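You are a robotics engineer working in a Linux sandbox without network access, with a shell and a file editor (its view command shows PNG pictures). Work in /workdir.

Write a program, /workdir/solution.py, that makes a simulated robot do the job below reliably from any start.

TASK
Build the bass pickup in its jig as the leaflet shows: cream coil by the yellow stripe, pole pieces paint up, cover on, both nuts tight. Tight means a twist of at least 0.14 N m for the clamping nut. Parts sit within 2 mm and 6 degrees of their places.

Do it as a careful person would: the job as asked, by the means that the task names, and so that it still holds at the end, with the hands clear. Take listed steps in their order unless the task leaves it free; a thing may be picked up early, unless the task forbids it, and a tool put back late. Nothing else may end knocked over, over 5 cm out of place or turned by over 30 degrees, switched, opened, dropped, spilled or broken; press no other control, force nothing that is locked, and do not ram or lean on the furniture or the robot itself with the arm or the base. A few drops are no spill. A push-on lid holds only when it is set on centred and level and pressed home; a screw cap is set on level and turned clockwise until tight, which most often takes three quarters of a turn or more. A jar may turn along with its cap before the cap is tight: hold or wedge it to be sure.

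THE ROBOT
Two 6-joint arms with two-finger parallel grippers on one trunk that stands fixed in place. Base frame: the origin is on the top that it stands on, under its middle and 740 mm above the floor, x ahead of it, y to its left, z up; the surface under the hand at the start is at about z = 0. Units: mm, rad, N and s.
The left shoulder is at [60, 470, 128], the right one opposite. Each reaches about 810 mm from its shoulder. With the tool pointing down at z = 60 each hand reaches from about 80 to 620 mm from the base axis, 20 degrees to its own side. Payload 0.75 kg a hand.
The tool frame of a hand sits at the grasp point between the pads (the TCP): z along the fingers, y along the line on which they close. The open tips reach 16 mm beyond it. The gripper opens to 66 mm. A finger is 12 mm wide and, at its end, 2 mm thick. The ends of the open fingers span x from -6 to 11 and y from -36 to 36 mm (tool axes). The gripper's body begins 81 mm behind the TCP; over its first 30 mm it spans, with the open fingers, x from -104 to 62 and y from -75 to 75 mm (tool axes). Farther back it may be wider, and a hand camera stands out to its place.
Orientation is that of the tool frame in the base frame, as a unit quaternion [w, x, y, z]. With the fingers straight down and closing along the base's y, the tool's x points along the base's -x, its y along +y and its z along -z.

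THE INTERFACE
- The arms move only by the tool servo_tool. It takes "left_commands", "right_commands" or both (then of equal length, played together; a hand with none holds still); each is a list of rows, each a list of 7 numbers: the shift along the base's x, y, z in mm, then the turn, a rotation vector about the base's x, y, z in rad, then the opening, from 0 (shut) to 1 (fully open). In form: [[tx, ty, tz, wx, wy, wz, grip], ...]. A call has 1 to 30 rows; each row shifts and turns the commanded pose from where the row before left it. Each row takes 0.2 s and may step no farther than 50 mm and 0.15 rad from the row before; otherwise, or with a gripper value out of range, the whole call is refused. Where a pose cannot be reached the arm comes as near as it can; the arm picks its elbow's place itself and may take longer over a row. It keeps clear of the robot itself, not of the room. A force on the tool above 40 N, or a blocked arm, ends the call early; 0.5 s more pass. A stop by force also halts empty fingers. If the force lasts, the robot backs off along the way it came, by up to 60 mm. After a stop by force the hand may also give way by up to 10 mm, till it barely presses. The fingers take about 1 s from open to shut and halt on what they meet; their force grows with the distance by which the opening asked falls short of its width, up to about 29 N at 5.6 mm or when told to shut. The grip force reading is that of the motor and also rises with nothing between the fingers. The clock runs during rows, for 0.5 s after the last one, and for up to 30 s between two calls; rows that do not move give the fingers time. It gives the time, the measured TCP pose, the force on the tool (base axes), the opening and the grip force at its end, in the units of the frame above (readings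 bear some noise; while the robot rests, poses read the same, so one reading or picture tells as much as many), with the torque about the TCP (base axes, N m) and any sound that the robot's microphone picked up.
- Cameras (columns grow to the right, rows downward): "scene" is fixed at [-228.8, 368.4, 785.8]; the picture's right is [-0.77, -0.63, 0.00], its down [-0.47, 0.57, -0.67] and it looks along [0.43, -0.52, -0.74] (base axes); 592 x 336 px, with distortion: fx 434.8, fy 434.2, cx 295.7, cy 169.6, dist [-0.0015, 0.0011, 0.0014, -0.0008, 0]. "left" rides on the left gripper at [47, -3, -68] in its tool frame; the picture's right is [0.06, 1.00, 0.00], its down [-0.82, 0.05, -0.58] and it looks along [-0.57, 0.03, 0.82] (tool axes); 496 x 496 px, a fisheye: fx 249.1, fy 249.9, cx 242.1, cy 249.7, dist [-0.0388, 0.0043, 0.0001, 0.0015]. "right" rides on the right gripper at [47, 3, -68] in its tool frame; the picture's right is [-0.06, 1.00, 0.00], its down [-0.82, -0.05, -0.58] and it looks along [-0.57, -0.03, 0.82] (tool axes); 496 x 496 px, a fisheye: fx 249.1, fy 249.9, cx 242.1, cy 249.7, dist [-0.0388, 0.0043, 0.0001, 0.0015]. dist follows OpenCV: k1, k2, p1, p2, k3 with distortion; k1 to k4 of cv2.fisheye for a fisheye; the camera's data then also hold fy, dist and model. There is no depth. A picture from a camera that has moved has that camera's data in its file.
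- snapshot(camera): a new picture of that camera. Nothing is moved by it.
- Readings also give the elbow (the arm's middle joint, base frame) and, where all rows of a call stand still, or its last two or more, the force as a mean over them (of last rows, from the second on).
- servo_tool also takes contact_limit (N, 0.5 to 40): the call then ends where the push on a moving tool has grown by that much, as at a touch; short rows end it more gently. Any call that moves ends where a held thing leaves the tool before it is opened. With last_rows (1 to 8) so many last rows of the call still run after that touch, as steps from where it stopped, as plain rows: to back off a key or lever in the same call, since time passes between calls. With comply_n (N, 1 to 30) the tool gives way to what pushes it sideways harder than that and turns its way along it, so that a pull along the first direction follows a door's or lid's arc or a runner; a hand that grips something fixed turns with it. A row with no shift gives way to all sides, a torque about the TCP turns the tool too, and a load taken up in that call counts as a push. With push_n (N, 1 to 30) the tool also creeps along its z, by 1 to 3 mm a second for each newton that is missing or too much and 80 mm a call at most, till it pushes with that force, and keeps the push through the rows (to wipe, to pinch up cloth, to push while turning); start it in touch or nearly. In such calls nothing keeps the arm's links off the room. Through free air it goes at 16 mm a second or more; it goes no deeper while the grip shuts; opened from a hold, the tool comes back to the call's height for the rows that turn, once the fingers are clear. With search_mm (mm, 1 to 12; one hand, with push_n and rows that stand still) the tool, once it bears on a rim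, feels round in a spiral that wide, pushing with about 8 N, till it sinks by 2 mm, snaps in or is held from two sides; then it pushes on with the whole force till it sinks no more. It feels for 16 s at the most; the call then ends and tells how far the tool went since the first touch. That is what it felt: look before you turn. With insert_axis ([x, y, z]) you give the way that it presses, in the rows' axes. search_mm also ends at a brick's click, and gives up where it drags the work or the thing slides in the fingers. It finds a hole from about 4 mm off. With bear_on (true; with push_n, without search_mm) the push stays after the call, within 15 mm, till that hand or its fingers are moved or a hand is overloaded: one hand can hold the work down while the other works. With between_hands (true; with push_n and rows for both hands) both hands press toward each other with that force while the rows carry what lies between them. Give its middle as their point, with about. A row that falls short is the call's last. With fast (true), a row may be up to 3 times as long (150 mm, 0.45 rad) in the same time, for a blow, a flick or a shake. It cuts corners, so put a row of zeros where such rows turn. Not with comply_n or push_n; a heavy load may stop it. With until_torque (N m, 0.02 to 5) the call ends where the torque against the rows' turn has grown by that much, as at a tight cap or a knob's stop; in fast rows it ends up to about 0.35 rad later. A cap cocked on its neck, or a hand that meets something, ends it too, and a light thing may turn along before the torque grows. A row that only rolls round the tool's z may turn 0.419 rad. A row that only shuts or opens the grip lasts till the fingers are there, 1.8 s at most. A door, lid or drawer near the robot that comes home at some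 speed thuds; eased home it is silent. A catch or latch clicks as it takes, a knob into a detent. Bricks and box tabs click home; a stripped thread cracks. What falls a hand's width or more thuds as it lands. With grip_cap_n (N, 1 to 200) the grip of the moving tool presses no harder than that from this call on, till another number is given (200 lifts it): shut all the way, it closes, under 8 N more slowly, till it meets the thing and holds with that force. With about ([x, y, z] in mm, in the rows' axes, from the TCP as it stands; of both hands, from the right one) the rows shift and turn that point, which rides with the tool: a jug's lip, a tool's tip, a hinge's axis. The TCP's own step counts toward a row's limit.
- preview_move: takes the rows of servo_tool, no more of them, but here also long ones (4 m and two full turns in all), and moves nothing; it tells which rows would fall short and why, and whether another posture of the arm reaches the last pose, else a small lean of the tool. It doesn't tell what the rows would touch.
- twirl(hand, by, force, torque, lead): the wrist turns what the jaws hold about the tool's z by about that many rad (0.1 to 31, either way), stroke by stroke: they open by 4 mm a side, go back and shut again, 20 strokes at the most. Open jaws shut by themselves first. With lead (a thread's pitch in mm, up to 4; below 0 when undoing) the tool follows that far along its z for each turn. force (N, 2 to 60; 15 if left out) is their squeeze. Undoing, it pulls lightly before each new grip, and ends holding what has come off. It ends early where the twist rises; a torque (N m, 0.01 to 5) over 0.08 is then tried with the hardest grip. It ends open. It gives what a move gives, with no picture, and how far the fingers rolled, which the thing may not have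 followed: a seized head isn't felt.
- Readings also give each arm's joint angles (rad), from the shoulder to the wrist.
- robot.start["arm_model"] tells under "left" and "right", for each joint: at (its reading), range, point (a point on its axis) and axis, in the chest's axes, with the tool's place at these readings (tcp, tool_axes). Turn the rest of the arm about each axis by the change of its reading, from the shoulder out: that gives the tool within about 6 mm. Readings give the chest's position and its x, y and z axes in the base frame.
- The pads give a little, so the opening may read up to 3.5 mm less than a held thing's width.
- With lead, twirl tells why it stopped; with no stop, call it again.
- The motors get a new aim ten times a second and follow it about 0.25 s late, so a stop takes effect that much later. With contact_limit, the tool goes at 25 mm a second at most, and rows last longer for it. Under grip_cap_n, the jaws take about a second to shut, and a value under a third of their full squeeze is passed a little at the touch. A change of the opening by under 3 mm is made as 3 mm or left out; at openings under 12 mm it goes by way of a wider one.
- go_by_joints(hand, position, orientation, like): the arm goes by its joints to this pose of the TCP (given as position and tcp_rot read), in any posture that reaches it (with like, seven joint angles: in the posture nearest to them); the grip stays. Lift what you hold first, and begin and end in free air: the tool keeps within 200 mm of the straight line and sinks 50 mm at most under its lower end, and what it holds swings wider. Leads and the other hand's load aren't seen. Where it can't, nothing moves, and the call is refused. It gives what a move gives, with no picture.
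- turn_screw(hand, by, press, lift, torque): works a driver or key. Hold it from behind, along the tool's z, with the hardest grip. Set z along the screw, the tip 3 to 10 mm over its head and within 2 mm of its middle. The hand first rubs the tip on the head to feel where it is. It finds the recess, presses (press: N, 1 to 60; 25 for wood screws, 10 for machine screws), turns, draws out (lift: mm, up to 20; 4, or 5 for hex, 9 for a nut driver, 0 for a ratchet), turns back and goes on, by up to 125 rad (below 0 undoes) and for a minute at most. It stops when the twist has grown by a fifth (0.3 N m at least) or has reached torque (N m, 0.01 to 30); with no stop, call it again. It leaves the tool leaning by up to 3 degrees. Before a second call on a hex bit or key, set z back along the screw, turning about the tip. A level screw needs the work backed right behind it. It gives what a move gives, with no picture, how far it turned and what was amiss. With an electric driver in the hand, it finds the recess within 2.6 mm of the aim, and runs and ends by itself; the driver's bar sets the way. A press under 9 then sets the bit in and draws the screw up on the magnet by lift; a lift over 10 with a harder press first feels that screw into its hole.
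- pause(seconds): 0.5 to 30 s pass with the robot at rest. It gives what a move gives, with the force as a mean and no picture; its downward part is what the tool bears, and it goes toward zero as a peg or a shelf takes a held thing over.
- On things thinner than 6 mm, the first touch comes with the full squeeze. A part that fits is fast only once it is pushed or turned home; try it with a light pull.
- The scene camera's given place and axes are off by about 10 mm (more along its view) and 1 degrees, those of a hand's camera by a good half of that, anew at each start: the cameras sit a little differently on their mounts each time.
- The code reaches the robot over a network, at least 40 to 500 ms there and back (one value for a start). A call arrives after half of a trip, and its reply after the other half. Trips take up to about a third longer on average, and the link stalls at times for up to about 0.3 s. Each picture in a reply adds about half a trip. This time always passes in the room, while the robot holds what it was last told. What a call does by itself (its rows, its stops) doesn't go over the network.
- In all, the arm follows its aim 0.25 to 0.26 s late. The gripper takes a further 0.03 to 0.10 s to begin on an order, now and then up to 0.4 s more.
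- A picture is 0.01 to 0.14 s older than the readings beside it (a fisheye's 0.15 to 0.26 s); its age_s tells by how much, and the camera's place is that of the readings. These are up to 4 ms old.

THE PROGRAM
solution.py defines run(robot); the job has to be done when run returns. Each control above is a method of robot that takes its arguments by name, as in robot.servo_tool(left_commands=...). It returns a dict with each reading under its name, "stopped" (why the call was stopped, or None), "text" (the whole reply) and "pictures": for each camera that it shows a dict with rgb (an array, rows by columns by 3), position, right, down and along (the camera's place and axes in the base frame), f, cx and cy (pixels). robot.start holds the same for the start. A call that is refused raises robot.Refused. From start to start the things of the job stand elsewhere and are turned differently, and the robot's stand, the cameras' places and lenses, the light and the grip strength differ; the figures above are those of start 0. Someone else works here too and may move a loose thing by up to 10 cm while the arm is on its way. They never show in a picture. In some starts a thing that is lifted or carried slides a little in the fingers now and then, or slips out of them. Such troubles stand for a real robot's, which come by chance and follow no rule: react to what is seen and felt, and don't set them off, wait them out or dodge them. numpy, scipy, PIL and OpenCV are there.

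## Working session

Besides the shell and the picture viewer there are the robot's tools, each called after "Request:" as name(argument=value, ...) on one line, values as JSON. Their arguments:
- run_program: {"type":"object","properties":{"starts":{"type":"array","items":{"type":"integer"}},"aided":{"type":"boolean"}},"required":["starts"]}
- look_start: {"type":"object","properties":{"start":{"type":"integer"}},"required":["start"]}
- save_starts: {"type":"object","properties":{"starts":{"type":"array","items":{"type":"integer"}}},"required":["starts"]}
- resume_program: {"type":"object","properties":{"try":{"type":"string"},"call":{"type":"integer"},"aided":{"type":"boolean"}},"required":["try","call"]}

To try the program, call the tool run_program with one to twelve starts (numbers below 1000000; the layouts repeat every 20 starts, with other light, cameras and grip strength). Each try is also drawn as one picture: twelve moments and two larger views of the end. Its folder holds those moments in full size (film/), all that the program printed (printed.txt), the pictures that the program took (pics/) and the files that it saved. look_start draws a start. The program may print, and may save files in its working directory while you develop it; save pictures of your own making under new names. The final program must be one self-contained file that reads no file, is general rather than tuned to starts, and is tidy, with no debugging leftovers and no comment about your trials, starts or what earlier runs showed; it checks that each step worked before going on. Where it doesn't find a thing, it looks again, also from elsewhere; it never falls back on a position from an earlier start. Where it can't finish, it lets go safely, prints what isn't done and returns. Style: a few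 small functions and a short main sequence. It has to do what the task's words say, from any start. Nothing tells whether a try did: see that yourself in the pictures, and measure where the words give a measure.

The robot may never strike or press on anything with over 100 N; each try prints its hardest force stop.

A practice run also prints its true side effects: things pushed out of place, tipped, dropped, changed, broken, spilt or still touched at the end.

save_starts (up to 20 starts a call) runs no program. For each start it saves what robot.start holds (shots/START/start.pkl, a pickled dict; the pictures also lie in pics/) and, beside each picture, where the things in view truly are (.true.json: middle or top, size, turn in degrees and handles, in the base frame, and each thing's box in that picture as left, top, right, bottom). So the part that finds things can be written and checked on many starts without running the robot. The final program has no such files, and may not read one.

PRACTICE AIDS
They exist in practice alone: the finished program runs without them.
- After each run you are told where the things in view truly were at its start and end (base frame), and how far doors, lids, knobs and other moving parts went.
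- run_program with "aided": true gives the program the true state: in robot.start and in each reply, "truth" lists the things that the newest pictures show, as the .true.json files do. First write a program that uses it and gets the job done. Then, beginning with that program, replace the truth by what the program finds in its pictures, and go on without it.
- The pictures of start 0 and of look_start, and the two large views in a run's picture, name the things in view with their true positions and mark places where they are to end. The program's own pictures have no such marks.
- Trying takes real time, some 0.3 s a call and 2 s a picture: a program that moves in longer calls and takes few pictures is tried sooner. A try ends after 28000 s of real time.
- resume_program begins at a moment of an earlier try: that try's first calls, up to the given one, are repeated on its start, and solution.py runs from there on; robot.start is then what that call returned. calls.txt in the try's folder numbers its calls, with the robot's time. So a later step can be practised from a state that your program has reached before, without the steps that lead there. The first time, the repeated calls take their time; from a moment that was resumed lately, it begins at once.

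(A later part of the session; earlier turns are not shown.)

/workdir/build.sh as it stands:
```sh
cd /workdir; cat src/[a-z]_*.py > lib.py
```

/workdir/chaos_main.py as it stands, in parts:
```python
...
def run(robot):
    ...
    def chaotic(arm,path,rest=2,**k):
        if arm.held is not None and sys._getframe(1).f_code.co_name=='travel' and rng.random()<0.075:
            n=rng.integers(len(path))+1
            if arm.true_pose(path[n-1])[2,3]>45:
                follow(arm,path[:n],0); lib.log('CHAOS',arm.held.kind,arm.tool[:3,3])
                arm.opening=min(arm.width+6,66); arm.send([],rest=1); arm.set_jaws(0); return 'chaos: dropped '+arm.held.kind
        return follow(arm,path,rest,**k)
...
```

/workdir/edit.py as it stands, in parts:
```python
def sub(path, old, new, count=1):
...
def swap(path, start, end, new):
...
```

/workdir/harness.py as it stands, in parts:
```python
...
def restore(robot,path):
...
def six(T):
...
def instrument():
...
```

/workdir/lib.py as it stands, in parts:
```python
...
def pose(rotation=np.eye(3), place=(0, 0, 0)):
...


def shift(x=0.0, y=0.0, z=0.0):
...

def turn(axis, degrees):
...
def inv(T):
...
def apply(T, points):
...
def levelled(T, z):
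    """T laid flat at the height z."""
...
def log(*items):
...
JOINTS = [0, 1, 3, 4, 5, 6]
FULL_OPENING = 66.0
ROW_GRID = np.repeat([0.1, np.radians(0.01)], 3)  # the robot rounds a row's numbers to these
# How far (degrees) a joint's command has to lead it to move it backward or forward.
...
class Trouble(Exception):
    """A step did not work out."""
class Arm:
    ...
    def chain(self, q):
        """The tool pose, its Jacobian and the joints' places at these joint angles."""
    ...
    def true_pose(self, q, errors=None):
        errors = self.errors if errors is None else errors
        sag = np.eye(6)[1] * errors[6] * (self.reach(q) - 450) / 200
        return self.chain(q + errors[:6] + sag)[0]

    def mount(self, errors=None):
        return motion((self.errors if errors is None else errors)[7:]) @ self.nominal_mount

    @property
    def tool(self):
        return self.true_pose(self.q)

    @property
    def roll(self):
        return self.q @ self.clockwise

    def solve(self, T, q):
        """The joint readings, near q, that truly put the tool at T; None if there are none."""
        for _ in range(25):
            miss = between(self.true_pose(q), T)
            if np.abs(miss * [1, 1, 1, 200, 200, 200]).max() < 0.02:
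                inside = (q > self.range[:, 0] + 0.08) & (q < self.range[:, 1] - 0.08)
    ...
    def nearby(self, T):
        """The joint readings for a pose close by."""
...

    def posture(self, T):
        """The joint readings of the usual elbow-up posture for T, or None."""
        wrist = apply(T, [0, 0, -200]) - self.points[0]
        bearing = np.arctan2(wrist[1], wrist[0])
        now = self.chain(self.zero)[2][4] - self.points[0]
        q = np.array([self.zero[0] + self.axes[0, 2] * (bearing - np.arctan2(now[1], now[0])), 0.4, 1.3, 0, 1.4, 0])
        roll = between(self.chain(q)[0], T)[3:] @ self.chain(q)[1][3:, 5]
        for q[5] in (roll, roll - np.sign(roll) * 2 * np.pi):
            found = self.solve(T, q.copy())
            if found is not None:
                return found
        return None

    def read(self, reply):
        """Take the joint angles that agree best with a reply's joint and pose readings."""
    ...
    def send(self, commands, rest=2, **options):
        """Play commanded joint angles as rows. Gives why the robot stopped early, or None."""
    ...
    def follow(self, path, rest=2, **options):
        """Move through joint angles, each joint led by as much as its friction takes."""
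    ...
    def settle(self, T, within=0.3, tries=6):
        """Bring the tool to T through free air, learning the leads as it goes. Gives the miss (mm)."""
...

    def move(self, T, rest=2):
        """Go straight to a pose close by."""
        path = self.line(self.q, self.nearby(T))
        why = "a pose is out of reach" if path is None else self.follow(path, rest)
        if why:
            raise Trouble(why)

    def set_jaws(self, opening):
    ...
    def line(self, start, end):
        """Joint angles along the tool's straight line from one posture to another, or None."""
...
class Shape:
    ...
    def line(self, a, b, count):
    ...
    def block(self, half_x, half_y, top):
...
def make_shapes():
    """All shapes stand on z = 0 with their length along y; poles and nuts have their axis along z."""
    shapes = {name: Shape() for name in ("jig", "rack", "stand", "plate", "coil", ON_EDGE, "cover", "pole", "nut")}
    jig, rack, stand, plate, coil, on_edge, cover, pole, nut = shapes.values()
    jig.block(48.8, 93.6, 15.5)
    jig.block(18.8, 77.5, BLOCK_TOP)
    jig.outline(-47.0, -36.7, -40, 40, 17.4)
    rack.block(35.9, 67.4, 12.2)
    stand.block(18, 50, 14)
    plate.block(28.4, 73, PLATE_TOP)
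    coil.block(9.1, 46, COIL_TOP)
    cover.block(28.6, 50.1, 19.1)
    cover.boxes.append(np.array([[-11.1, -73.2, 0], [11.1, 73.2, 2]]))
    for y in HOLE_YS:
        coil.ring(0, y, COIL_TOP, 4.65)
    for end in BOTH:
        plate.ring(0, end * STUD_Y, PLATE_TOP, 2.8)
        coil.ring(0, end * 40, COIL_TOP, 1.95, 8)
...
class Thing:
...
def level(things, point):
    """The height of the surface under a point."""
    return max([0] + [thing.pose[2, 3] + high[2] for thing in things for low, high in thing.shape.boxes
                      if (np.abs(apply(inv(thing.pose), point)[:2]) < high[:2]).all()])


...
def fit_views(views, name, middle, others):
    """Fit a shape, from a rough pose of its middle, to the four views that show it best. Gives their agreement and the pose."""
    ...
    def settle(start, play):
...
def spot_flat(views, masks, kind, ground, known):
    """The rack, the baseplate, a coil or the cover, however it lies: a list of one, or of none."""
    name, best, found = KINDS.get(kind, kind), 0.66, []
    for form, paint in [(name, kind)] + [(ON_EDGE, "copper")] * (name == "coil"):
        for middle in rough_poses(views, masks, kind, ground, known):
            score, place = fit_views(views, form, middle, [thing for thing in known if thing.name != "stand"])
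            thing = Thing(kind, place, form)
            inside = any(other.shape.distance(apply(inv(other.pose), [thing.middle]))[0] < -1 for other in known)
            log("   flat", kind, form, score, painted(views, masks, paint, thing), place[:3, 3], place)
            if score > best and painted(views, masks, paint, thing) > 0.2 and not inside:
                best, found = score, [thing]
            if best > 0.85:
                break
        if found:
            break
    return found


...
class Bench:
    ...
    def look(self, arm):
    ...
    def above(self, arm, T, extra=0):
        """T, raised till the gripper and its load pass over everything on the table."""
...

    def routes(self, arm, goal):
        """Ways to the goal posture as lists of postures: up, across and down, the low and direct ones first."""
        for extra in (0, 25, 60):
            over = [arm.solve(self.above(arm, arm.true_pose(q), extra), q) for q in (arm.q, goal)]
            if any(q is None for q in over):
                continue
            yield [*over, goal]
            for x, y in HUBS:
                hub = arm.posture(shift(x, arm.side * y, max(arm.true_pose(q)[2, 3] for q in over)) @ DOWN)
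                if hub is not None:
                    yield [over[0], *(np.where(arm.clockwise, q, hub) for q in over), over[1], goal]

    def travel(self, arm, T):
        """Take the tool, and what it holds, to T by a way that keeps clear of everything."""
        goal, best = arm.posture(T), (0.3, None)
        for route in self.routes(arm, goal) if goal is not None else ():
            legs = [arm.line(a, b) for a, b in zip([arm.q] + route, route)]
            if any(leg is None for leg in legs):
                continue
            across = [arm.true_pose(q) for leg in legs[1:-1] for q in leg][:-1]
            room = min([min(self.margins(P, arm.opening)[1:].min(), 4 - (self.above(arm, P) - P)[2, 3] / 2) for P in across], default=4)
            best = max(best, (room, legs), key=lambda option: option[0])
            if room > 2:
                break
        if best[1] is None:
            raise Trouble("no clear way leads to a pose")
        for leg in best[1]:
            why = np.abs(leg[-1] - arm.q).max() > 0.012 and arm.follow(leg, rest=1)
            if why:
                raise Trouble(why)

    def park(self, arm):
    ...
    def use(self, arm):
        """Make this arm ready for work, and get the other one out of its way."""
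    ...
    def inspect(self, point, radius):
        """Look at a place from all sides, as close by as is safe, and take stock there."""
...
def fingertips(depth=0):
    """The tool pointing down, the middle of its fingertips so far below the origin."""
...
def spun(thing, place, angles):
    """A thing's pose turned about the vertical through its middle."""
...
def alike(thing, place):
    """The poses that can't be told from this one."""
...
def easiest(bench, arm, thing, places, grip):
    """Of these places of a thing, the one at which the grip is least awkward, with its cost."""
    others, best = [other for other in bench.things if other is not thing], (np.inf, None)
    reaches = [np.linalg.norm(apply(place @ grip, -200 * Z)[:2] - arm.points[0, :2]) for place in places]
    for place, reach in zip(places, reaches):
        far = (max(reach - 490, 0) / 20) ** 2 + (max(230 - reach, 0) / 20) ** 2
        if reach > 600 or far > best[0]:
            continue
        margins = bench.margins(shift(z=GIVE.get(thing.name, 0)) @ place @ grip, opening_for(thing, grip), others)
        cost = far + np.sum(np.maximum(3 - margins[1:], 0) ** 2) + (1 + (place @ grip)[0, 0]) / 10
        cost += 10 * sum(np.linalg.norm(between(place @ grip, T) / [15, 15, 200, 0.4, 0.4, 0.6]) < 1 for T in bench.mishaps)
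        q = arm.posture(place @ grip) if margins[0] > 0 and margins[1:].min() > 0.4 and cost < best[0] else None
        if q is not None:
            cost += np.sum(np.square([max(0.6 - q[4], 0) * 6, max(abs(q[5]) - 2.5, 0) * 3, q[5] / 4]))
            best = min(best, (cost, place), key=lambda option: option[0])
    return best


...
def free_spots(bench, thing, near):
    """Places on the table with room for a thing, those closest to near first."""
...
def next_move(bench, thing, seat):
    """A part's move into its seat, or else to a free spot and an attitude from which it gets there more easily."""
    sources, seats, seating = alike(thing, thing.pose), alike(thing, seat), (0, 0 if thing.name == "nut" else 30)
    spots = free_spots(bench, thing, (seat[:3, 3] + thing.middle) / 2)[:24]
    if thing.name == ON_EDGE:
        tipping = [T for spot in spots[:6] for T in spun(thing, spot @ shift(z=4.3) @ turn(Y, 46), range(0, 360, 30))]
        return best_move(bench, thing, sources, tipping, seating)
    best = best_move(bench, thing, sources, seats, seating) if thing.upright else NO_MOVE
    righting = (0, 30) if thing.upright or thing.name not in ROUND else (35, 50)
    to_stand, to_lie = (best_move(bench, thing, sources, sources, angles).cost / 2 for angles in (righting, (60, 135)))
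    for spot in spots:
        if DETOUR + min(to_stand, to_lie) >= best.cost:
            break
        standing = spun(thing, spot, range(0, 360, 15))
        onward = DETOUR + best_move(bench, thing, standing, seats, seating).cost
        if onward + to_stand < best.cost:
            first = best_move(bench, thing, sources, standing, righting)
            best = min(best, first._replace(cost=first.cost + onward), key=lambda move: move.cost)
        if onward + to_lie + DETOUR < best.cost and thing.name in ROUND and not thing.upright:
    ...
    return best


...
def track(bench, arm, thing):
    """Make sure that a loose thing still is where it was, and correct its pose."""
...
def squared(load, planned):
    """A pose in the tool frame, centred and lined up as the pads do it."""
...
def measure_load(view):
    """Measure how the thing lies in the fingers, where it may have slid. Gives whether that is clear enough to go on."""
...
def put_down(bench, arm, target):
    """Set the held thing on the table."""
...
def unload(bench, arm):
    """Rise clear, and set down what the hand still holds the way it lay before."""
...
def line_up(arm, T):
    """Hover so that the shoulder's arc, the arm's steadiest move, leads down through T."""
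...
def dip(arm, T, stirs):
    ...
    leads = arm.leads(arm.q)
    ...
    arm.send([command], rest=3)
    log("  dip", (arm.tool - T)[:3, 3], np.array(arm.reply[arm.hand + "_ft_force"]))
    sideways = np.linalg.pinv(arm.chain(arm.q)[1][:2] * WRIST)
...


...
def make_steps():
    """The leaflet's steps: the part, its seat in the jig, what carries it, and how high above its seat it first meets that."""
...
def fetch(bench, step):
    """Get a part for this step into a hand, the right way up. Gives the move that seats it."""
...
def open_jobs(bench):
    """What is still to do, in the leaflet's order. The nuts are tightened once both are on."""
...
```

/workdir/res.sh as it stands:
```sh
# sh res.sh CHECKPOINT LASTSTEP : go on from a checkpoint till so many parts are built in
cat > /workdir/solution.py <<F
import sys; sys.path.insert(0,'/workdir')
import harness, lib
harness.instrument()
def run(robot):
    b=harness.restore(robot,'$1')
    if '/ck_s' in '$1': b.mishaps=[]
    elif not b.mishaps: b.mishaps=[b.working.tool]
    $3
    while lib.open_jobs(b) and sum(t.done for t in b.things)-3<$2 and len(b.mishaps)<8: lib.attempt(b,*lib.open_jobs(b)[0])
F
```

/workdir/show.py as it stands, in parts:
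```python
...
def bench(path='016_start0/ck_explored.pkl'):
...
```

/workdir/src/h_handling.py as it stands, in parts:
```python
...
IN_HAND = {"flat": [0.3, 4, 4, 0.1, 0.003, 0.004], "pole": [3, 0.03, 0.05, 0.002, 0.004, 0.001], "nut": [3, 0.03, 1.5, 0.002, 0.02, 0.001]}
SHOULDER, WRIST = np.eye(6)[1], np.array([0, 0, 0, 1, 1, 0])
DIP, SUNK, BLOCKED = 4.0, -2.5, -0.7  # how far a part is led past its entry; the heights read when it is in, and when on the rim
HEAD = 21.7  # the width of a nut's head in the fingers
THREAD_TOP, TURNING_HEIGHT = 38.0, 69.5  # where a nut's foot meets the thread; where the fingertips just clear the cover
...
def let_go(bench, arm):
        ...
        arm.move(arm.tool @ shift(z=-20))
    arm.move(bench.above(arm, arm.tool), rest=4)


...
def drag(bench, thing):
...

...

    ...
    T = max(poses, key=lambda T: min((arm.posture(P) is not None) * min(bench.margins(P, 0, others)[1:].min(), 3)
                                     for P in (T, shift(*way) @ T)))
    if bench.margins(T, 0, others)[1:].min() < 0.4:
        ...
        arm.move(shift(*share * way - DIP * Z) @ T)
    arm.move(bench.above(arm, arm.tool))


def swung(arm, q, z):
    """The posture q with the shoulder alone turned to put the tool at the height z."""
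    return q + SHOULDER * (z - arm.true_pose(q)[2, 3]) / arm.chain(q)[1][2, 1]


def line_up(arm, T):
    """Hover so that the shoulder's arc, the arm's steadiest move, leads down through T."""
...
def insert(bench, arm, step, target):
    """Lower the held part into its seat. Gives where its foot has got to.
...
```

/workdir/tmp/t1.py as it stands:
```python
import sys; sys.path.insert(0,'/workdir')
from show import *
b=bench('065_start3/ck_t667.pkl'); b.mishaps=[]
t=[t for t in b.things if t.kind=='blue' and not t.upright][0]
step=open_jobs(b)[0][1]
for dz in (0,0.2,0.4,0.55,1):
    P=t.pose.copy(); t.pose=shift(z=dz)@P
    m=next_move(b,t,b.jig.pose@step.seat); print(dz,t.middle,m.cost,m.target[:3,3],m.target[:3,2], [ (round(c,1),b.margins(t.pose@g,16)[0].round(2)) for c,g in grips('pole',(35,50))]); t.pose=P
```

View /workdir/tmp/s.png

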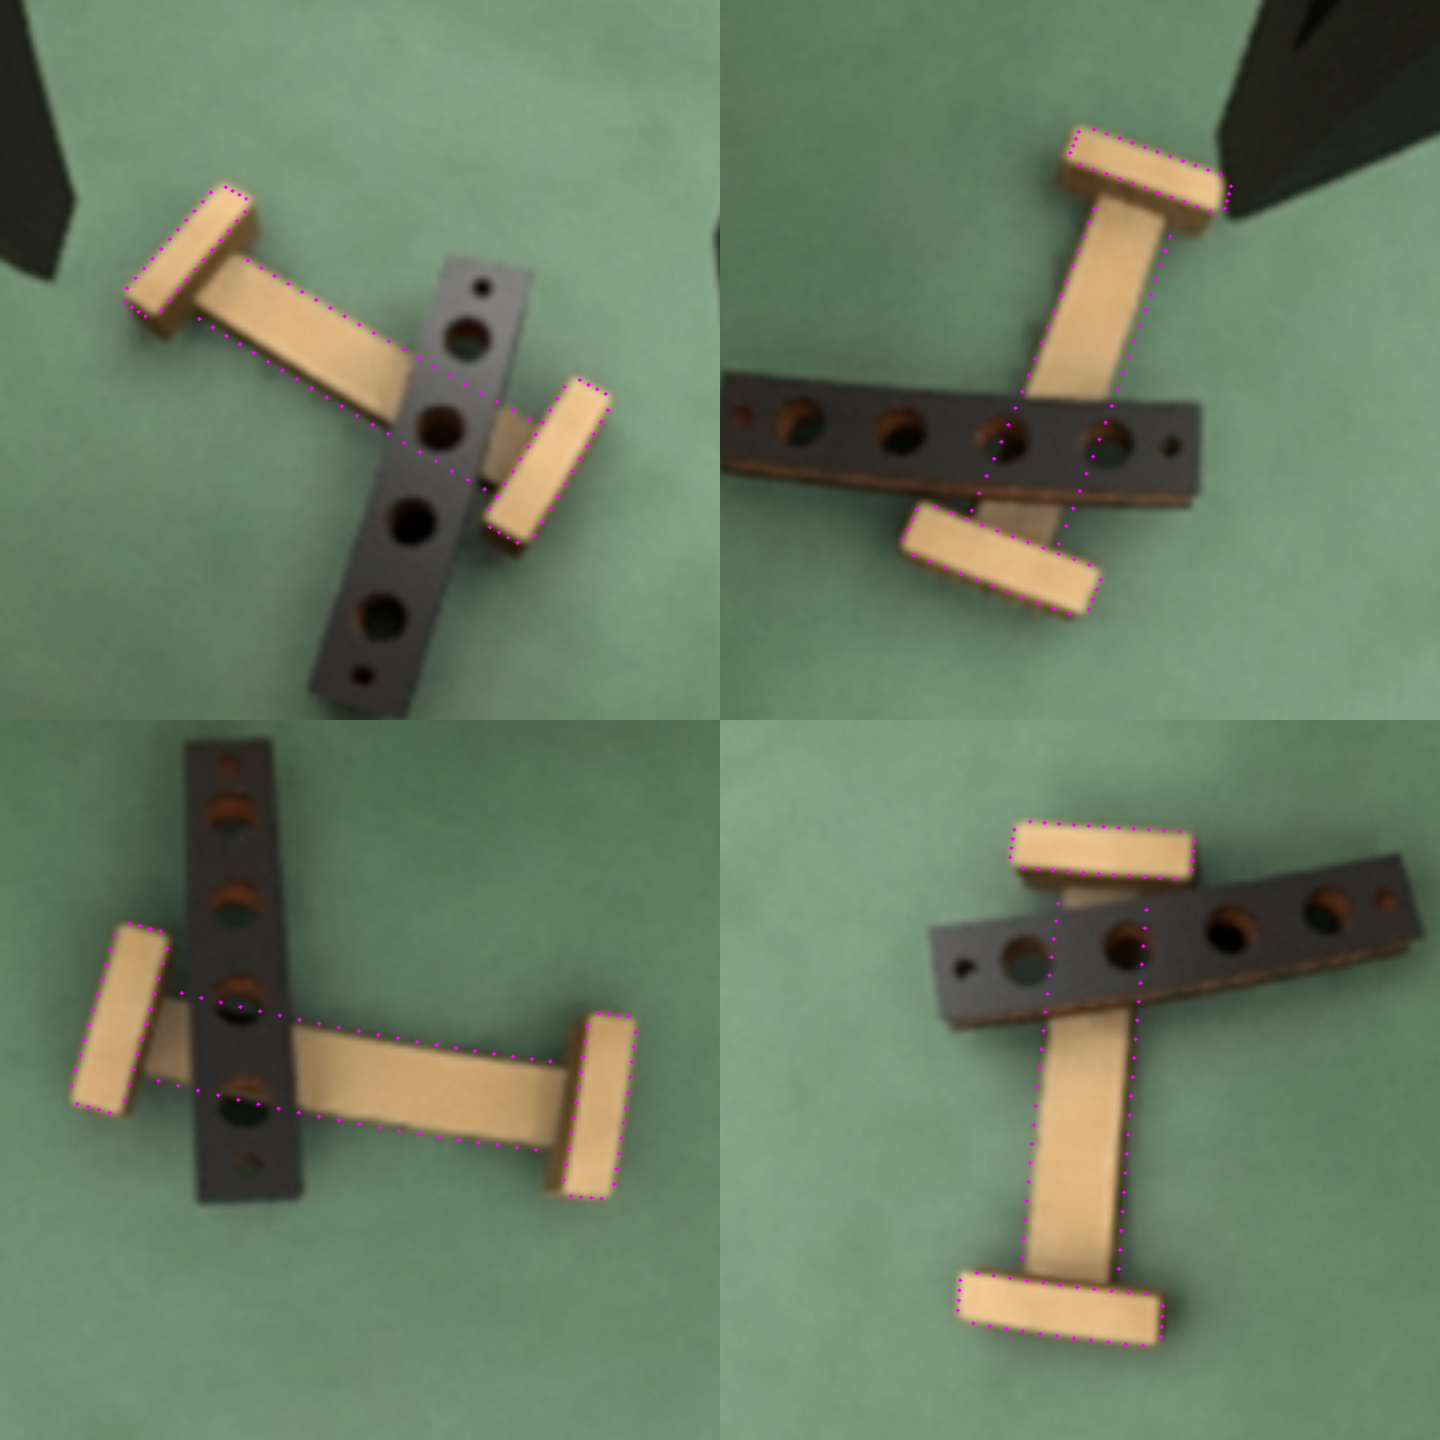

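```bash
cd /workdir && cat edit.py && cat > tmp/e1.py <<'E'
import sys; sys.path.insert(0,'/workdir')
from edit import *
sub('c_shapes','''    stand.block(18, 50, 14)
''','''    stand.block(8, 40, 4)
    stand.boxes += [np.array([[-18, y, 0], [18, y + 10, 14]]) for y in (-50, 40)]
''')
sub('e_finding','''    return max([0] + [thing.pose[2, 3] + high[2] for thing in things for low, high in thing.shape.boxes
                      if (np.abs(apply(inv(thing.pose), point)[:2]) < high[:2]).all()])''',
'''    return max([0] + [thing.pose[2, 3] + high[2] for thing in things for low, high in thing.shape.boxes
                      if (np.abs(apply(inv(thing.pose), point) - (low + high) / 2) < (high - low) / 2)[:2].all()])''')
sub('e_finding','fit_views(views, form, middle, [thing for thing in known if thing.name != "stand"])','fit_views(views, form, middle, known)')
sub('e_finding','''    @property
    def upright(self):''','''    @property
    def bottom(self):
        return apply(self.pose, self.shape.corners)[:, 2].min()

    @property
    def upright(self):''')
sub('g_plans','''    sources, seats, seating = alike(thing, thing.pose), alike(thing, seat), (0, 0 if thing.name == "nut" else 30)
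''','''    sources, seats = alike(thing, shift(z=max(-thing.bottom, 0)) @ thing.pose), alike(thing, seat)
    seating = (0, 0 if thing.name == "nut" else 30)
''')
sub('g_plans','margins[0] > 0 and','margins[0] > -0.2 and')
# rising
sub('h_handling','''def swung(arm, q, z):
    """The posture q with the shoulder alone turned to put the tool at the height z."""
    return q + SHOULDER * (z - arm.true_pose(q)[2, 3]) / arm.chain(q)[1][2, 1]


''','')
sub('h_handling','SHOULDER, WRIST = np.eye(6)[1], np.array([0, 0, 0, 1, 1, 0])\n','')
sub('b_arm','FULL_OPENING = 66.0\n','SHOULDER, WRIST = np.eye(6)[1], np.array([0, 0, 0, 1, 1, 0])\nFULL_OPENING = 66.0\n')
sub('b_arm','sag = np.eye(6)[1] *','sag = SHOULDER *')
sub('b_arm','''    def posture(self, T):''','''    def swung(self, q, z):
        """The posture q with the shoulder alone turned to put the tool at the height z."""
        return q + SHOULDER * (z - self.true_pose(q)[2, 3]) / self.chain(q)[1][2, 1]

    def posture(self, T):''')
s=open('src/h_handling.py').read().replace('swung(arm, ','arm.swung(').replace('arm.move(bench.above(arm, arm.tool), rest=4)','bench.rise(arm)').replace('arm.move(bench.above(arm, arm.tool))','bench.rise(arm)')
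open('src/h_handling.py','w').write(s)
sub('f_bench','''    def routes(self, arm, goal):''','''    def rise(self, arm):
        """Go straight up till clear of everything; at the end of the arm's reach, swing up from the shoulder."""
        T = self.above(arm, arm.tool)
        goal = arm.solve(T, arm.q)
        why = arm.follow(goal is not None and arm.line(arm.q, goal) or [arm.swung(arm.q, T[2, 3] + 5)], rest=4)
        if why:
            raise Trouble(why)

    def routes(self, arm, goal):''')
sub('h_handling','''                                     for P in (T, shift(*way) @ T)))''','''                                     for P in (T, shift(*way) @ T, shift(*way + 60 * Z) @ T)))''')
E
python tmp/e1.py && sh build.sh && grep -n "swung\|rise" src/*.py
```

```text
def sub(path, old, new, count=1):
    path='/workdir/src/'+path; s=open(path).read(); assert old in s, (path, old); open(path,'w').write(s.replace(old,new,count))
def swap(path, start, end, new):
    path='/workdir/src/'+path; s=open(path).read(); a=s.index(start); b=s.index(end,a+1) if end else len(s); open(path,'w').write(s[:a]+new+s[b:])Traceback (most recent call last):
  File "/workdir/tmp/e1.py", line 3, in <module>
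    sub('c_shapes','''    stand.block(18, 50, 14)
    ~~~^^^^^^^^^^^^^^^^^^^^^^^^^^^^^^^^^^^^^^^^^^
    ''','''    stand.block(8, 40, 4)
    ^^^^^^^^^^^^^^^^^^^^^^^^^^^^^^^^
        stand.boxes += [np.array([[-18, y, 0], [18, y + 10, 14]]) for y in (-50, 40)]
        ^^^^^^^^^^^^^^^^^^^^^^^^^^^^^^^^^^^^^^^^^^^^^^^^^^^^^^^^^^^^^^^^^^^^^^^^^^^^^
    ''')
    ^^^^
  File "/workdir/edit.py", line 2, in sub
    path='/workdir/src/'+path; s=open(path).read(); assert old in s, (path, old); open(path,'w').write(s.replace(old,new,count))
                                 ~~~~^^^^^^
FileNotFoundError: [Errno 2] No such file or directory: '/workdir/src/c_shapes'
```

```bash
cd /workdir && sed -i "s#path='/workdir/src/'+path;#path='/workdir/src/'+path.removesuffix('.py')+'.py';#" edit.py && python tmp/e1.py && sh build.sh && grep -n "swung\|rise" src/*.py; python tmp/t1.py; sh res.sh 065_start7/ck_t222.pkl 1
```

```text
src/b_arm.py:87:    def swung(self, q, z):
src/e_finding.py:128:def lying(name, angle, rise=0):
src/e_finding.py:131:    return shift(z=min(radius, 10.8) - rise / 12) @ turn(Z, angle) @ turn(Y, 90 - rise) @ shift(z=-length / 2)
src/e_finding.py:148:    ways += [lying(name, angle, rise) for angle in range(0, 360, 20) for rise in {"pole": [0], "nut": [0, 15.5]}[name]]
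src/f_bench.py:42:    def rise(self, arm):
src/f_bench.py:46:        why = arm.follow(goal is not None and arm.line(arm.q, goal) or [arm.swung(arm.q, T[2, 3] + 5)], rest=4)
src/h_handling.py:101:    """Open the fingers a little and rise clear."""
src/h_handling.py:108:    bench.rise(arm)
src/h_handling.py:173:    bench.rise(arm)
src/h_handling.py:178:    hover = arm.true_pose(arm.swung(arm.nearby(T), T[2, 3] + 3.5))
src/h_handling.py:180:        miss = (arm.true_pose(arm.swung(arm.q, T[2, 3])) - T)[:2, 3]
src/h_handling.py:190:    command = arm.swung(arm.q, T[2, 3] - DIP) + np.where(SHOULDER, leads[1], leads.mean(0))
src/h_handling.py:205:    command = arm.q + leads.mean(0) if height is None else arm.swung(arm.q, height) + np.where(SHOULDER, leads[1], leads.mean(0))
src/h_handling.py:363:        bench.rise(arm)
0 [ 142.86 -302.44    4.43] 65.01311186784551 [ 250.   -170.      4.55] [0. 1. 0.] [(0, np.float64(-1.32)), (0, np.float64(0.01))]
0.2 [ 142.86 -302.44    4.63] 64.94922778627236 [ 250.   -170.      4.55] [0. 1. 0.] [(0, np.float64(-1.3)), (0, np.float64(0.11))]
0.4 [ 142.86 -302.44    4.83] 64.77168476981893 [ 250.   -170.      4.55] [0. 1. 0.] [(0, np.float64(-1.28)), (0, np.float64(0.21))]
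0.55 [ 142.86 -302.44    4.98] 64.63325920160872 [ 250.   -170.      4.55] [0. 1. 0.] [(0, np.float64(-1.27)), (0, np.float64(0.28))]
1 [ 142.86 -302.44    5.43] 64.19818694774452 [ 250.   -170.      4.55] [0. 1. 0.] [(0, np.float64(-1.23)), (0, np.float64(0.51))]
```

```bash
cd /workdir && cat > tmp/e2.py <<'E'
import sys; sys.path.insert(0,'/workdir')
from edit import *
swap('f_bench','    def rise(self, arm):','            yield [*over, goal]','''    def over(self, arm, q, extra=0):
        """The posture straight above q that clears everything; at the end of the arm's reach, the one swung up from the shoulder."""
        T = self.above(arm, arm.true_pose(q), extra)
        raised = arm.solve(T, q)
        return arm.swung(q, T[2, 3] + 5) if raised is None else raised

    def rise(self, arm):
        goal = self.over(arm, arm.q)
        arm.go(arm.line(arm.q, goal) or [goal], rest=4)

    def routes(self, arm, goal):
        """Ways to the goal posture as lists of postures: up, across and down, the low and direct ones first."""
        for extra in (0, 25, 60):
            over = [self.over(arm, q, extra) for q in (arm.q, goal)]
''')
sub('f_bench','''            why = np.abs(leg[-1] - arm.q).max() > 0.012 and arm.follow(leg, rest=1)
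            if why:
                raise Trouble(why)
''','''            if np.abs(leg[-1] - arm.q).max() > 0.012:
                arm.go(leg, rest=1)
''')
sub('b_arm','''    def move(self, T, rest=2):
        """Go straight to a pose close by."""
        path = self.line(self.q, self.nearby(T))
        why = "a pose is out of reach" if path is None else self.follow(path, rest)
        if why:
            raise Trouble(why)
''','''    def go(self, path, rest):
        """Follow a path to its end."""
        why = "a pose is out of reach" if path is None else self.follow(path, rest)
        if why:
            raise Trouble(why)

    def move(self, T, rest=2):
        """Go straight to a pose close by."""
        self.go(self.line(self.q, self.nearby(T)), rest)
''')
E
python tmp/e2.py && sh build.sh && sed -i "s/sys._getframe(1).f_code.co_name=='travel'/sys._getframe(2).f_code.co_name=='travel'/" chaos_main.py && cat > tmp/t1.py <<'E'
import sys; sys.path.insert(0,'/workdir')
from show import *
for ck in ('065_start3/ck_t667.pkl','065_start1/ck_t567.pkl','065_start1/ck_t908.pkl'):
  b=bench(ck); b.mishaps=[]
  for t in [t for t in b.things if t.kind=='blue' and not t.upright]:
    step=open_jobs(b)[0][1]
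    for dz in (0,-.55):
        P=t.pose.copy(); t.pose=shift(z=dz)@P
        m=next_move(b,t,b.jig.pose@step.seat); print(dz,t.middle,m.cost,m.target[:3,3],m.target[:3,2]); t.pose=P
E
python tmp/t1.py
```

```text
0 [ 142.86 -302.44    4.43] 65.01311186784551 [ 250.   -170.      4.55] [0. 1. 0.]
-0.55 [ 142.86 -302.44    3.88] 65.01311186784551 [ 250.   -170.      4.55] [0. 1. 0.]
0 [ 251.41 -319.08    4.55] 26.169514042959815 [ 250. -320.    0.] [0. 0. 1.]
-0.55 [ 251.41 -319.08    4.  ] 26.169514042959815 [ 250. -320.    0.] [0. 0. 1.]
0 [ 411.28 -279.17    4.55] 26.053795831024875 [ 330. -320.    0.] [0. 0. 1.]
-0.55 [ 411.28 -279.17    4.  ] 26.053795831024875 [ 330. -320.    0.] [0. 0. 1.]
0 [ 410.55 -319.77    4.55] 26.065419816502107 [ 330. -320.    0.] [0. 0. 1.]
-0.55 [ 410.55 -319.77    4.  ] 26.065419816502107 [ 330. -320.    0.] [0. 0. 1.]
```

Request:
resume_program(try="065_start7", call=222)

```text
start 7: the program ran to its end; ended at 1525 s after 535 calls; force stops 0; side effects: none; picture: runs/066_start7/film.png
truly, at the start (base frame, mm): pickup baseplate middle [283.0, 235.0, 18.0], turned -90.0 degrees; pickup coil middle [381.0, 165.0, 6.0], turned 162.0 degrees; pole piece middle [362.0, -178.0, 10.0], turned -61.0 degrees; pole piece middle [272.0, -250.0, 14.0], turned -90.0 degrees; pole piece middle [304.0, -220.0, 14.0], turned -90.0 degrees; pole piece middle [365.0, -352.0, 10.0], turned -14.0 degrees; pickup coil middle [436.0, 353.0, 6.0], turned 170.0 degrees; pole piece middle [342.0, -125.0, 10.0], turned -4.0 degrees; pole piece middle [272.0, -280.0, 14.0], turned -90.0 degrees; pole piece middle [304.0, -190.0, 14.0], turned -90.0 degrees; pole piece middle [304.0, -250.0, 14.0], turned -90.0 degrees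; pickup cover middle [487.0, 208.0, 10.0], turned -94.0 degrees; clamping nut middle [395.0, -126.0, 11.0], turned 42.0 degrees; clamping nut middle [462.0, -223.0, 11.0], turned -155.0 degrees; leaflet middle [649.0, -71.0, 133.0], turned -87.0 degrees
truly, at the end (base frame, mm): pickup baseplate middle [221.0, 3.0, 4.0], turned -90.0 degrees; pickup coil middle [381.0, 165.0, 6.0], turned 162.0 degrees; pole piece middle [362.0, -178.0, 10.0], turned -61.0 degrees; pole piece middle [304.0, -220.0, 14.0], turned -90.0 degrees; pole piece middle [365.0, -352.0, 10.0], turned -14.0 degrees; pickup coil middle [436.0, 353.0, 6.0], turned 170.0 degrees; pole piece middle [342.0, -125.0, 10.0], turned -4.0 degrees; pole piece middle [304.0, -190.0, 14.0], turned -90.0 degrees; pole piece middle [304.0, -250.0, 14.0], turned -90.0 degrees; pickup cover middle [487.0, 208.0, 10.0], turned -94.0 degrees; clamping nut middle [395.0, -126.0, 11.0], turned 42.0 degrees; clamping nut middle [462.0, -223.0, 11.0], turned -155.0 degrees; leaflet middle [649.0, -71.0, 133.0], turned -87.0 degrees
Mishap on trying to fit a plate: stopped in row 4 (left hand): the held thing left the tool; the commanded pose is now the measured one
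Mishap on trying to fit a plate: stopped in row 4 (left hand): the held thing left the tool; the commanded pose is now the measured one
Mishap on trying to fit a plate: stopped in row 4 (right hand): the held thing left the tool; the commanded pose is now the measured one
Mishap on trying to fit a plate: the fingers did not get down round the plate
Mishap on trying to fit a plate: the fingers did not get down round the plate
```

```bash
cd /workdir && grep -v "^ \[\|   round\|   flat\|   off\|seated" runs/066_start7/log.txt | cut -c1-170 | grep -v STOCK| head -90
```

```text
checkpoint t222 call 222
DRAG plate [400.1    4.22   0.13] [ 0.01 -0.    1.  ]
FETCH plate left 9.6 [421.25   2.82  -0.15] [-0.   -0.01  1.  ] to [316.44  -0.07  28.  ] lean 22
[15] track plate 0.92 147 [ 0.  -0.3 -1.  -0.  -0.  -0.2]
   filled 0.92
[16] track plate 0.89 143 [ 0.5 -0.1 -0.3  0.   0.   0. ]
   filled 0.89
[17] load plate 0.79 120 [-0.  -1.   0.3 -0.7  0.   0.4]
jig jig 0.96 167 [ 0.4 -0.6 -0.3  0.   0.  -0.1]
[18] load plate 0.80 121 [ 0.  -1.7  0.1  0.1  0.   0.3]
jig jig 0.96 160 [ 0.2 -0.8 -0.7  0.1  0.1 -0. ]
ODD 315 stopped in row 4 (left hand) the held thing left the tool; the commanded pose is now the measured one
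STOP left [308.97   8.37  69.56] stopped in row 4 (left hand): the held thing left the tool; the commanded pose is now the measured one
TROUBLE stopped in row 4 (left hand): the held thing left the tool; the commanded pose is now the measured one
checkpoint t316 call 316
DRAG plate [237.9    0.39   0.63] [-0.01 -0.    1.  ]
FETCH plate left 23.9 [226.38   0.2    0.81] [-0.02 -0.    1.  ] to [316.44  -0.07  28.  ] lean 15
[48] track plate 0.87 139 [-0.2  0.7 -1.2  0.1 -0.  -0. ]
   filled 0.87
[49] track plate 0.76 121 [-0.6  0.2 -0.3  0.  -0.  -0.1]
   filled 0.76
ODD 446 stopped in row 4 (left hand) the held thing left the tool; the commanded pose is now the measured one
STOP left [225.91  -3.59  64.94] stopped in row 4 (left hand): the held thing left the tool; the commanded pose is now the measured one
TROUBLE stopped in row 4 (left hand): the held thing left the tool; the commanded pose is now the measured one
checkpoint t447 call 447
DRAG plate [230.14  -0.54   0.31] [-0.02 -0.    1.  ]
FETCH plate right 18.3 [218.78   1.81   0.67] [-0.02  0.    1.  ] to [316.44  -0.07  28.  ] lean 15
[79] track plate 0.89 142 [ 0.5  0.1 -1.2  0.   0.1 -0.2]
   filled 0.89
[80] track plate 0.76 122 [-0.1 -0.3 -0.1  0.2  0.  -0. ]
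   filled 0.76
ODD 575 stopped in row 4 (right hand) the held thing left the tool; the commanded pose is now the measured one
STOP right [217.21   2.84  63.26] stopped in row 4 (right hand): the held thing left the tool; the commanded pose is now the measured one
TROUBLE stopped in row 4 (right hand): the held thing left the tool; the commanded pose is now the measured one
checkpoint t576 call 576
FETCH plate left 22.2 [223.84   2.7    0.73] [-0.01 -0.    1.  ] to [316.44  -0.07  28.  ] lean 22
[102] track plate 0.92 147 [ 0.8 -1.6 -1.   0.  -0.  -0.2]
   filled 0.92
[103] track plate 0.81 130 [ 0.2 -0.2 -0.6  0.1 -0.  -0.1]
   filled 0.81
TROUBLE the fingers did not get down round the plate
checkpoint t668 call 668
FETCH plate right 11.7 [224.02   2.1    0.2 ] [-0.03  0.01  1.  ] to [316.44  -0.07  28.  ] lean 22
[125] track plate 0.93 149 [-0.5 -0.3 -1.3  0.   0.  -0. ]
   filled 0.93
[126] track plate 0.81 129 [-0.3 -0.1 -0.2  0.1  0.   0. ]
   filled 0.81
TROUBLE the fingers did not get down round the plate
```

View /workdir/runs/066_start7/film.png

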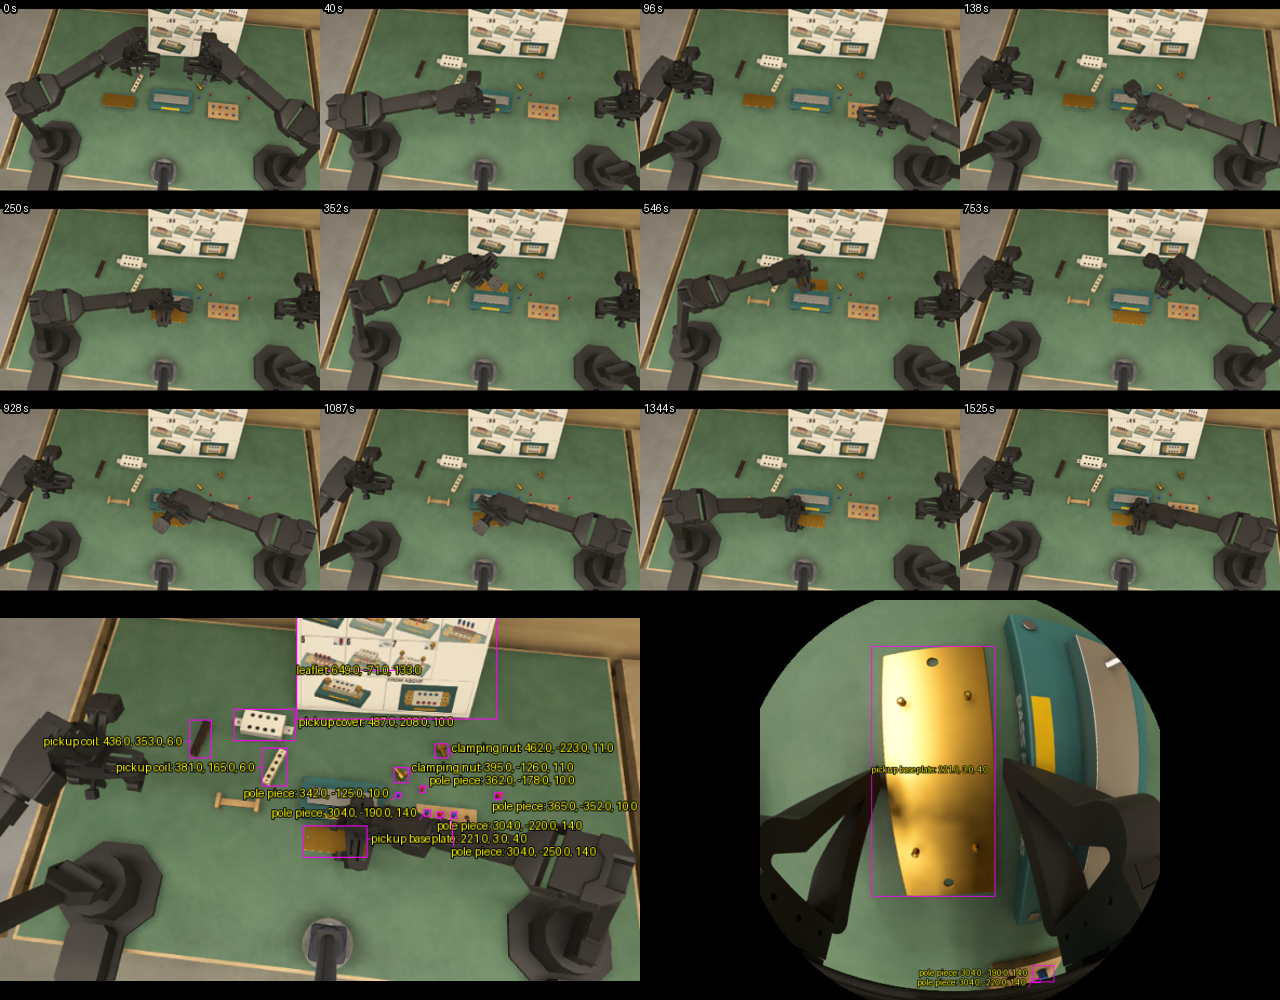

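```bash
cd /workdir && grep "checkpoint explored\|STOCK\|FETCH plate" runs/065_start0/log.txt | head -3; cat > solution.py <<'F'
import sys; sys.path.insert(0,'/workdir')
import harness, lib
from lib import *
harness.instrument()
def pinch(b,arm,thing,lean,press,cap):
    grip=shift(0,0,abs(lean)/12)@turn(X,lean)@turn(Z,90)@fingertips()
    thing.pose=easiest(b,arm,thing,alike(thing,levelled(thing.pose,0)),grip)[1]
    b.use(arm); arm.opening=66
    b.travel(arm,b.above(arm,thing.pose@grip)); arm.send([],rest=2); track(b,arm,thing)
    arm.settle(shift(z=9)@thing.pose@grip,within=1,tries=3); track(b,arm,thing)
    thing.pose=levelled(thing.pose,0); T=thing.pose@grip
    line_up(arm,T)
    leads=arm.leads(arm.q)
    arm.send([arm.swung(arm.q,T[2,3]-press)+np.where(SHOULDER,leads[1],leads.mean(0))],rest=3)
    log('down',harness.six(inv(T)@arm.tool),arm.reply[arm.hand+'_ft_force'])
    arm.opening=0; arm.send([],rest=1,grip_cap_n=cap); arm.send([],rest=6)
    log('shut',harness.six(inv(T)@arm.tool),arm.width,arm.reply[arm.hand+'_ft_force'])
    arm.held,arm.load=thing,squared(inv(arm.tool)@thing.pose,inv(grip)); arm.taken,arm.source=arm.load,thing.pose
def run(robot):
    b=harness.restore(robot,'065_start0/ck_explored.pkl')
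    step=make_steps()[0]; plan=fetch(b,step); arm=plan.arm; plate=arm.held
    spot=free_spots(b,plate,np.array([250,arm.side*250,0]))[0]
    put_down(b,arm,easiest(b,arm,plate,spun(plate,spot,range(0,360,30)),inv(arm.taken))[1])
    for lean,press,cap in [(0,4,200),(0,7,200),(15,4,200),(15,7,200),(0,4,12),(15,4,12),(22,7,200),(0,2,200),(-15,7,200)]:
        log('VARIANT',lean,press,cap)
        try:
            plate=[t for t in b.things if t.kind=='plate'][0]
            pinch(b,arm,plate,lean,press,cap)
            b.rise(arm); T=arm.tool; measure_load(b.look(arm))
            for k in range(3):
                for P in (shift(-30,-40*arm.side)@T@turn(Z,20),T):
                    b.travel(arm,P); arm.send([],rest=2)
                measure_load(b.look(arm))
            log('HELD',harness.six(arm.load),arm.width)
            put_down(b,arm,arm.source)
        except Trouble as t:
            log('TROUBLE',t); unload(b,arm); b.inspect(arm.tool[:3,3],130)
        arm.send([],rest=1,grip_cap_n=200)
F
grep "checkpoint explored" runs/065_start0/log.txt
```

```text
STOCK plate[232,184,15] cover[425,152,10] cream[416,22,6] black[317,139,6] red[154,-176,10] red[193,-347,10] red[146,-316,10] red[74,-231,10] blue[174,-229,10] blue[206,-193,10] blue[116,-221,10] blue[224,-329,14] nut~[379,-99,11] nut~[330,-229,11]
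checkpoint explored call 87
FETCH plate left 3.5 [232.45 183.62  15.  ] [0. 0. 1.] to [263.23 -50.8   28.  ] lean 15
checkpoint explored call 87
```

Request:
resume_program(try="065_start0", call=87)

```text
start 0: the program ran to its end; ended at 684 s after 405 calls; force stops 1, the hardest at 40 N; side effects: none; picture: runs/067_start0/film.png
truly, at the start (base frame, mm): pickup baseplate middle [233.0, 185.0, 18.0], turned -90.0 degrees; pickup coil middle [416.0, 22.0, 6.0], turned 140.0 degrees; pole piece middle [73.0, -230.0, 10.0], turned -43.0 degrees; pole piece middle [144.0, -315.0, 10.0], turned 14.0 degrees; pole piece middle [153.0, -176.0, 10.0], turned 116.0 degrees; pole piece middle [191.0, -347.0, 10.0], turned -127.0 degrees; pickup coil middle [317.0, 140.0, 6.0], turned 90.0 degrees; pole piece middle [173.0, -229.0, 10.0], turned 5.0 degrees; pole piece middle [222.0, -330.0, 14.0], turned -90.0 degrees; pole piece middle [205.0, -193.0, 10.0], turned 113.0 degrees; pole piece middle [114.0, -221.0, 10.0], turned 143.0 degrees; pickup cover middle [426.0, 152.0, 10.0], turned -117.0 degrees; clamping nut middle [379.0, -98.0, 11.0], turned -174.0 degrees; clamping nut middle [330.0, -231.0, 11.0], turned 122.0 degrees; leaflet middle [602.0, -106.0, 133.0], turned -90.0 degrees
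truly, at the end (base frame, mm): pickup baseplate middle [308.0, 285.0, 4.0], turned -20.0 degrees; pickup coil middle [416.0, 22.0, 6.0], turned 140.0 degrees; pole piece middle [73.0, -230.0, 10.0], turned -43.0 degrees; pole piece middle [144.0, -315.0, 10.0], turned 14.0 degrees; pole piece middle [153.0, -176.0, 10.0], turned 116.0 degrees; pole piece middle [191.0, -347.0, 10.0], turned -127.0 degrees; pickup coil middle [317.0, 140.0, 6.0], turned 90.0 degrees; pole piece middle [173.0, -229.0, 10.0], turned 5.0 degrees; pole piece middle [222.0, -330.0, 14.0], turned -90.0 degrees; pole piece middle [205.0, -193.0, 10.0], turned 113.0 degrees; pole piece middle [114.0, -221.0, 10.0], turned 143.0 degrees; pickup cover middle [426.0, 152.0, 10.0], turned -117.0 degrees; clamping nut middle [379.0, -98.0, 11.0], turned -174.0 degrees; clamping nut middle [330.0, -231.0, 11.0], turned 122.0 degrees
```

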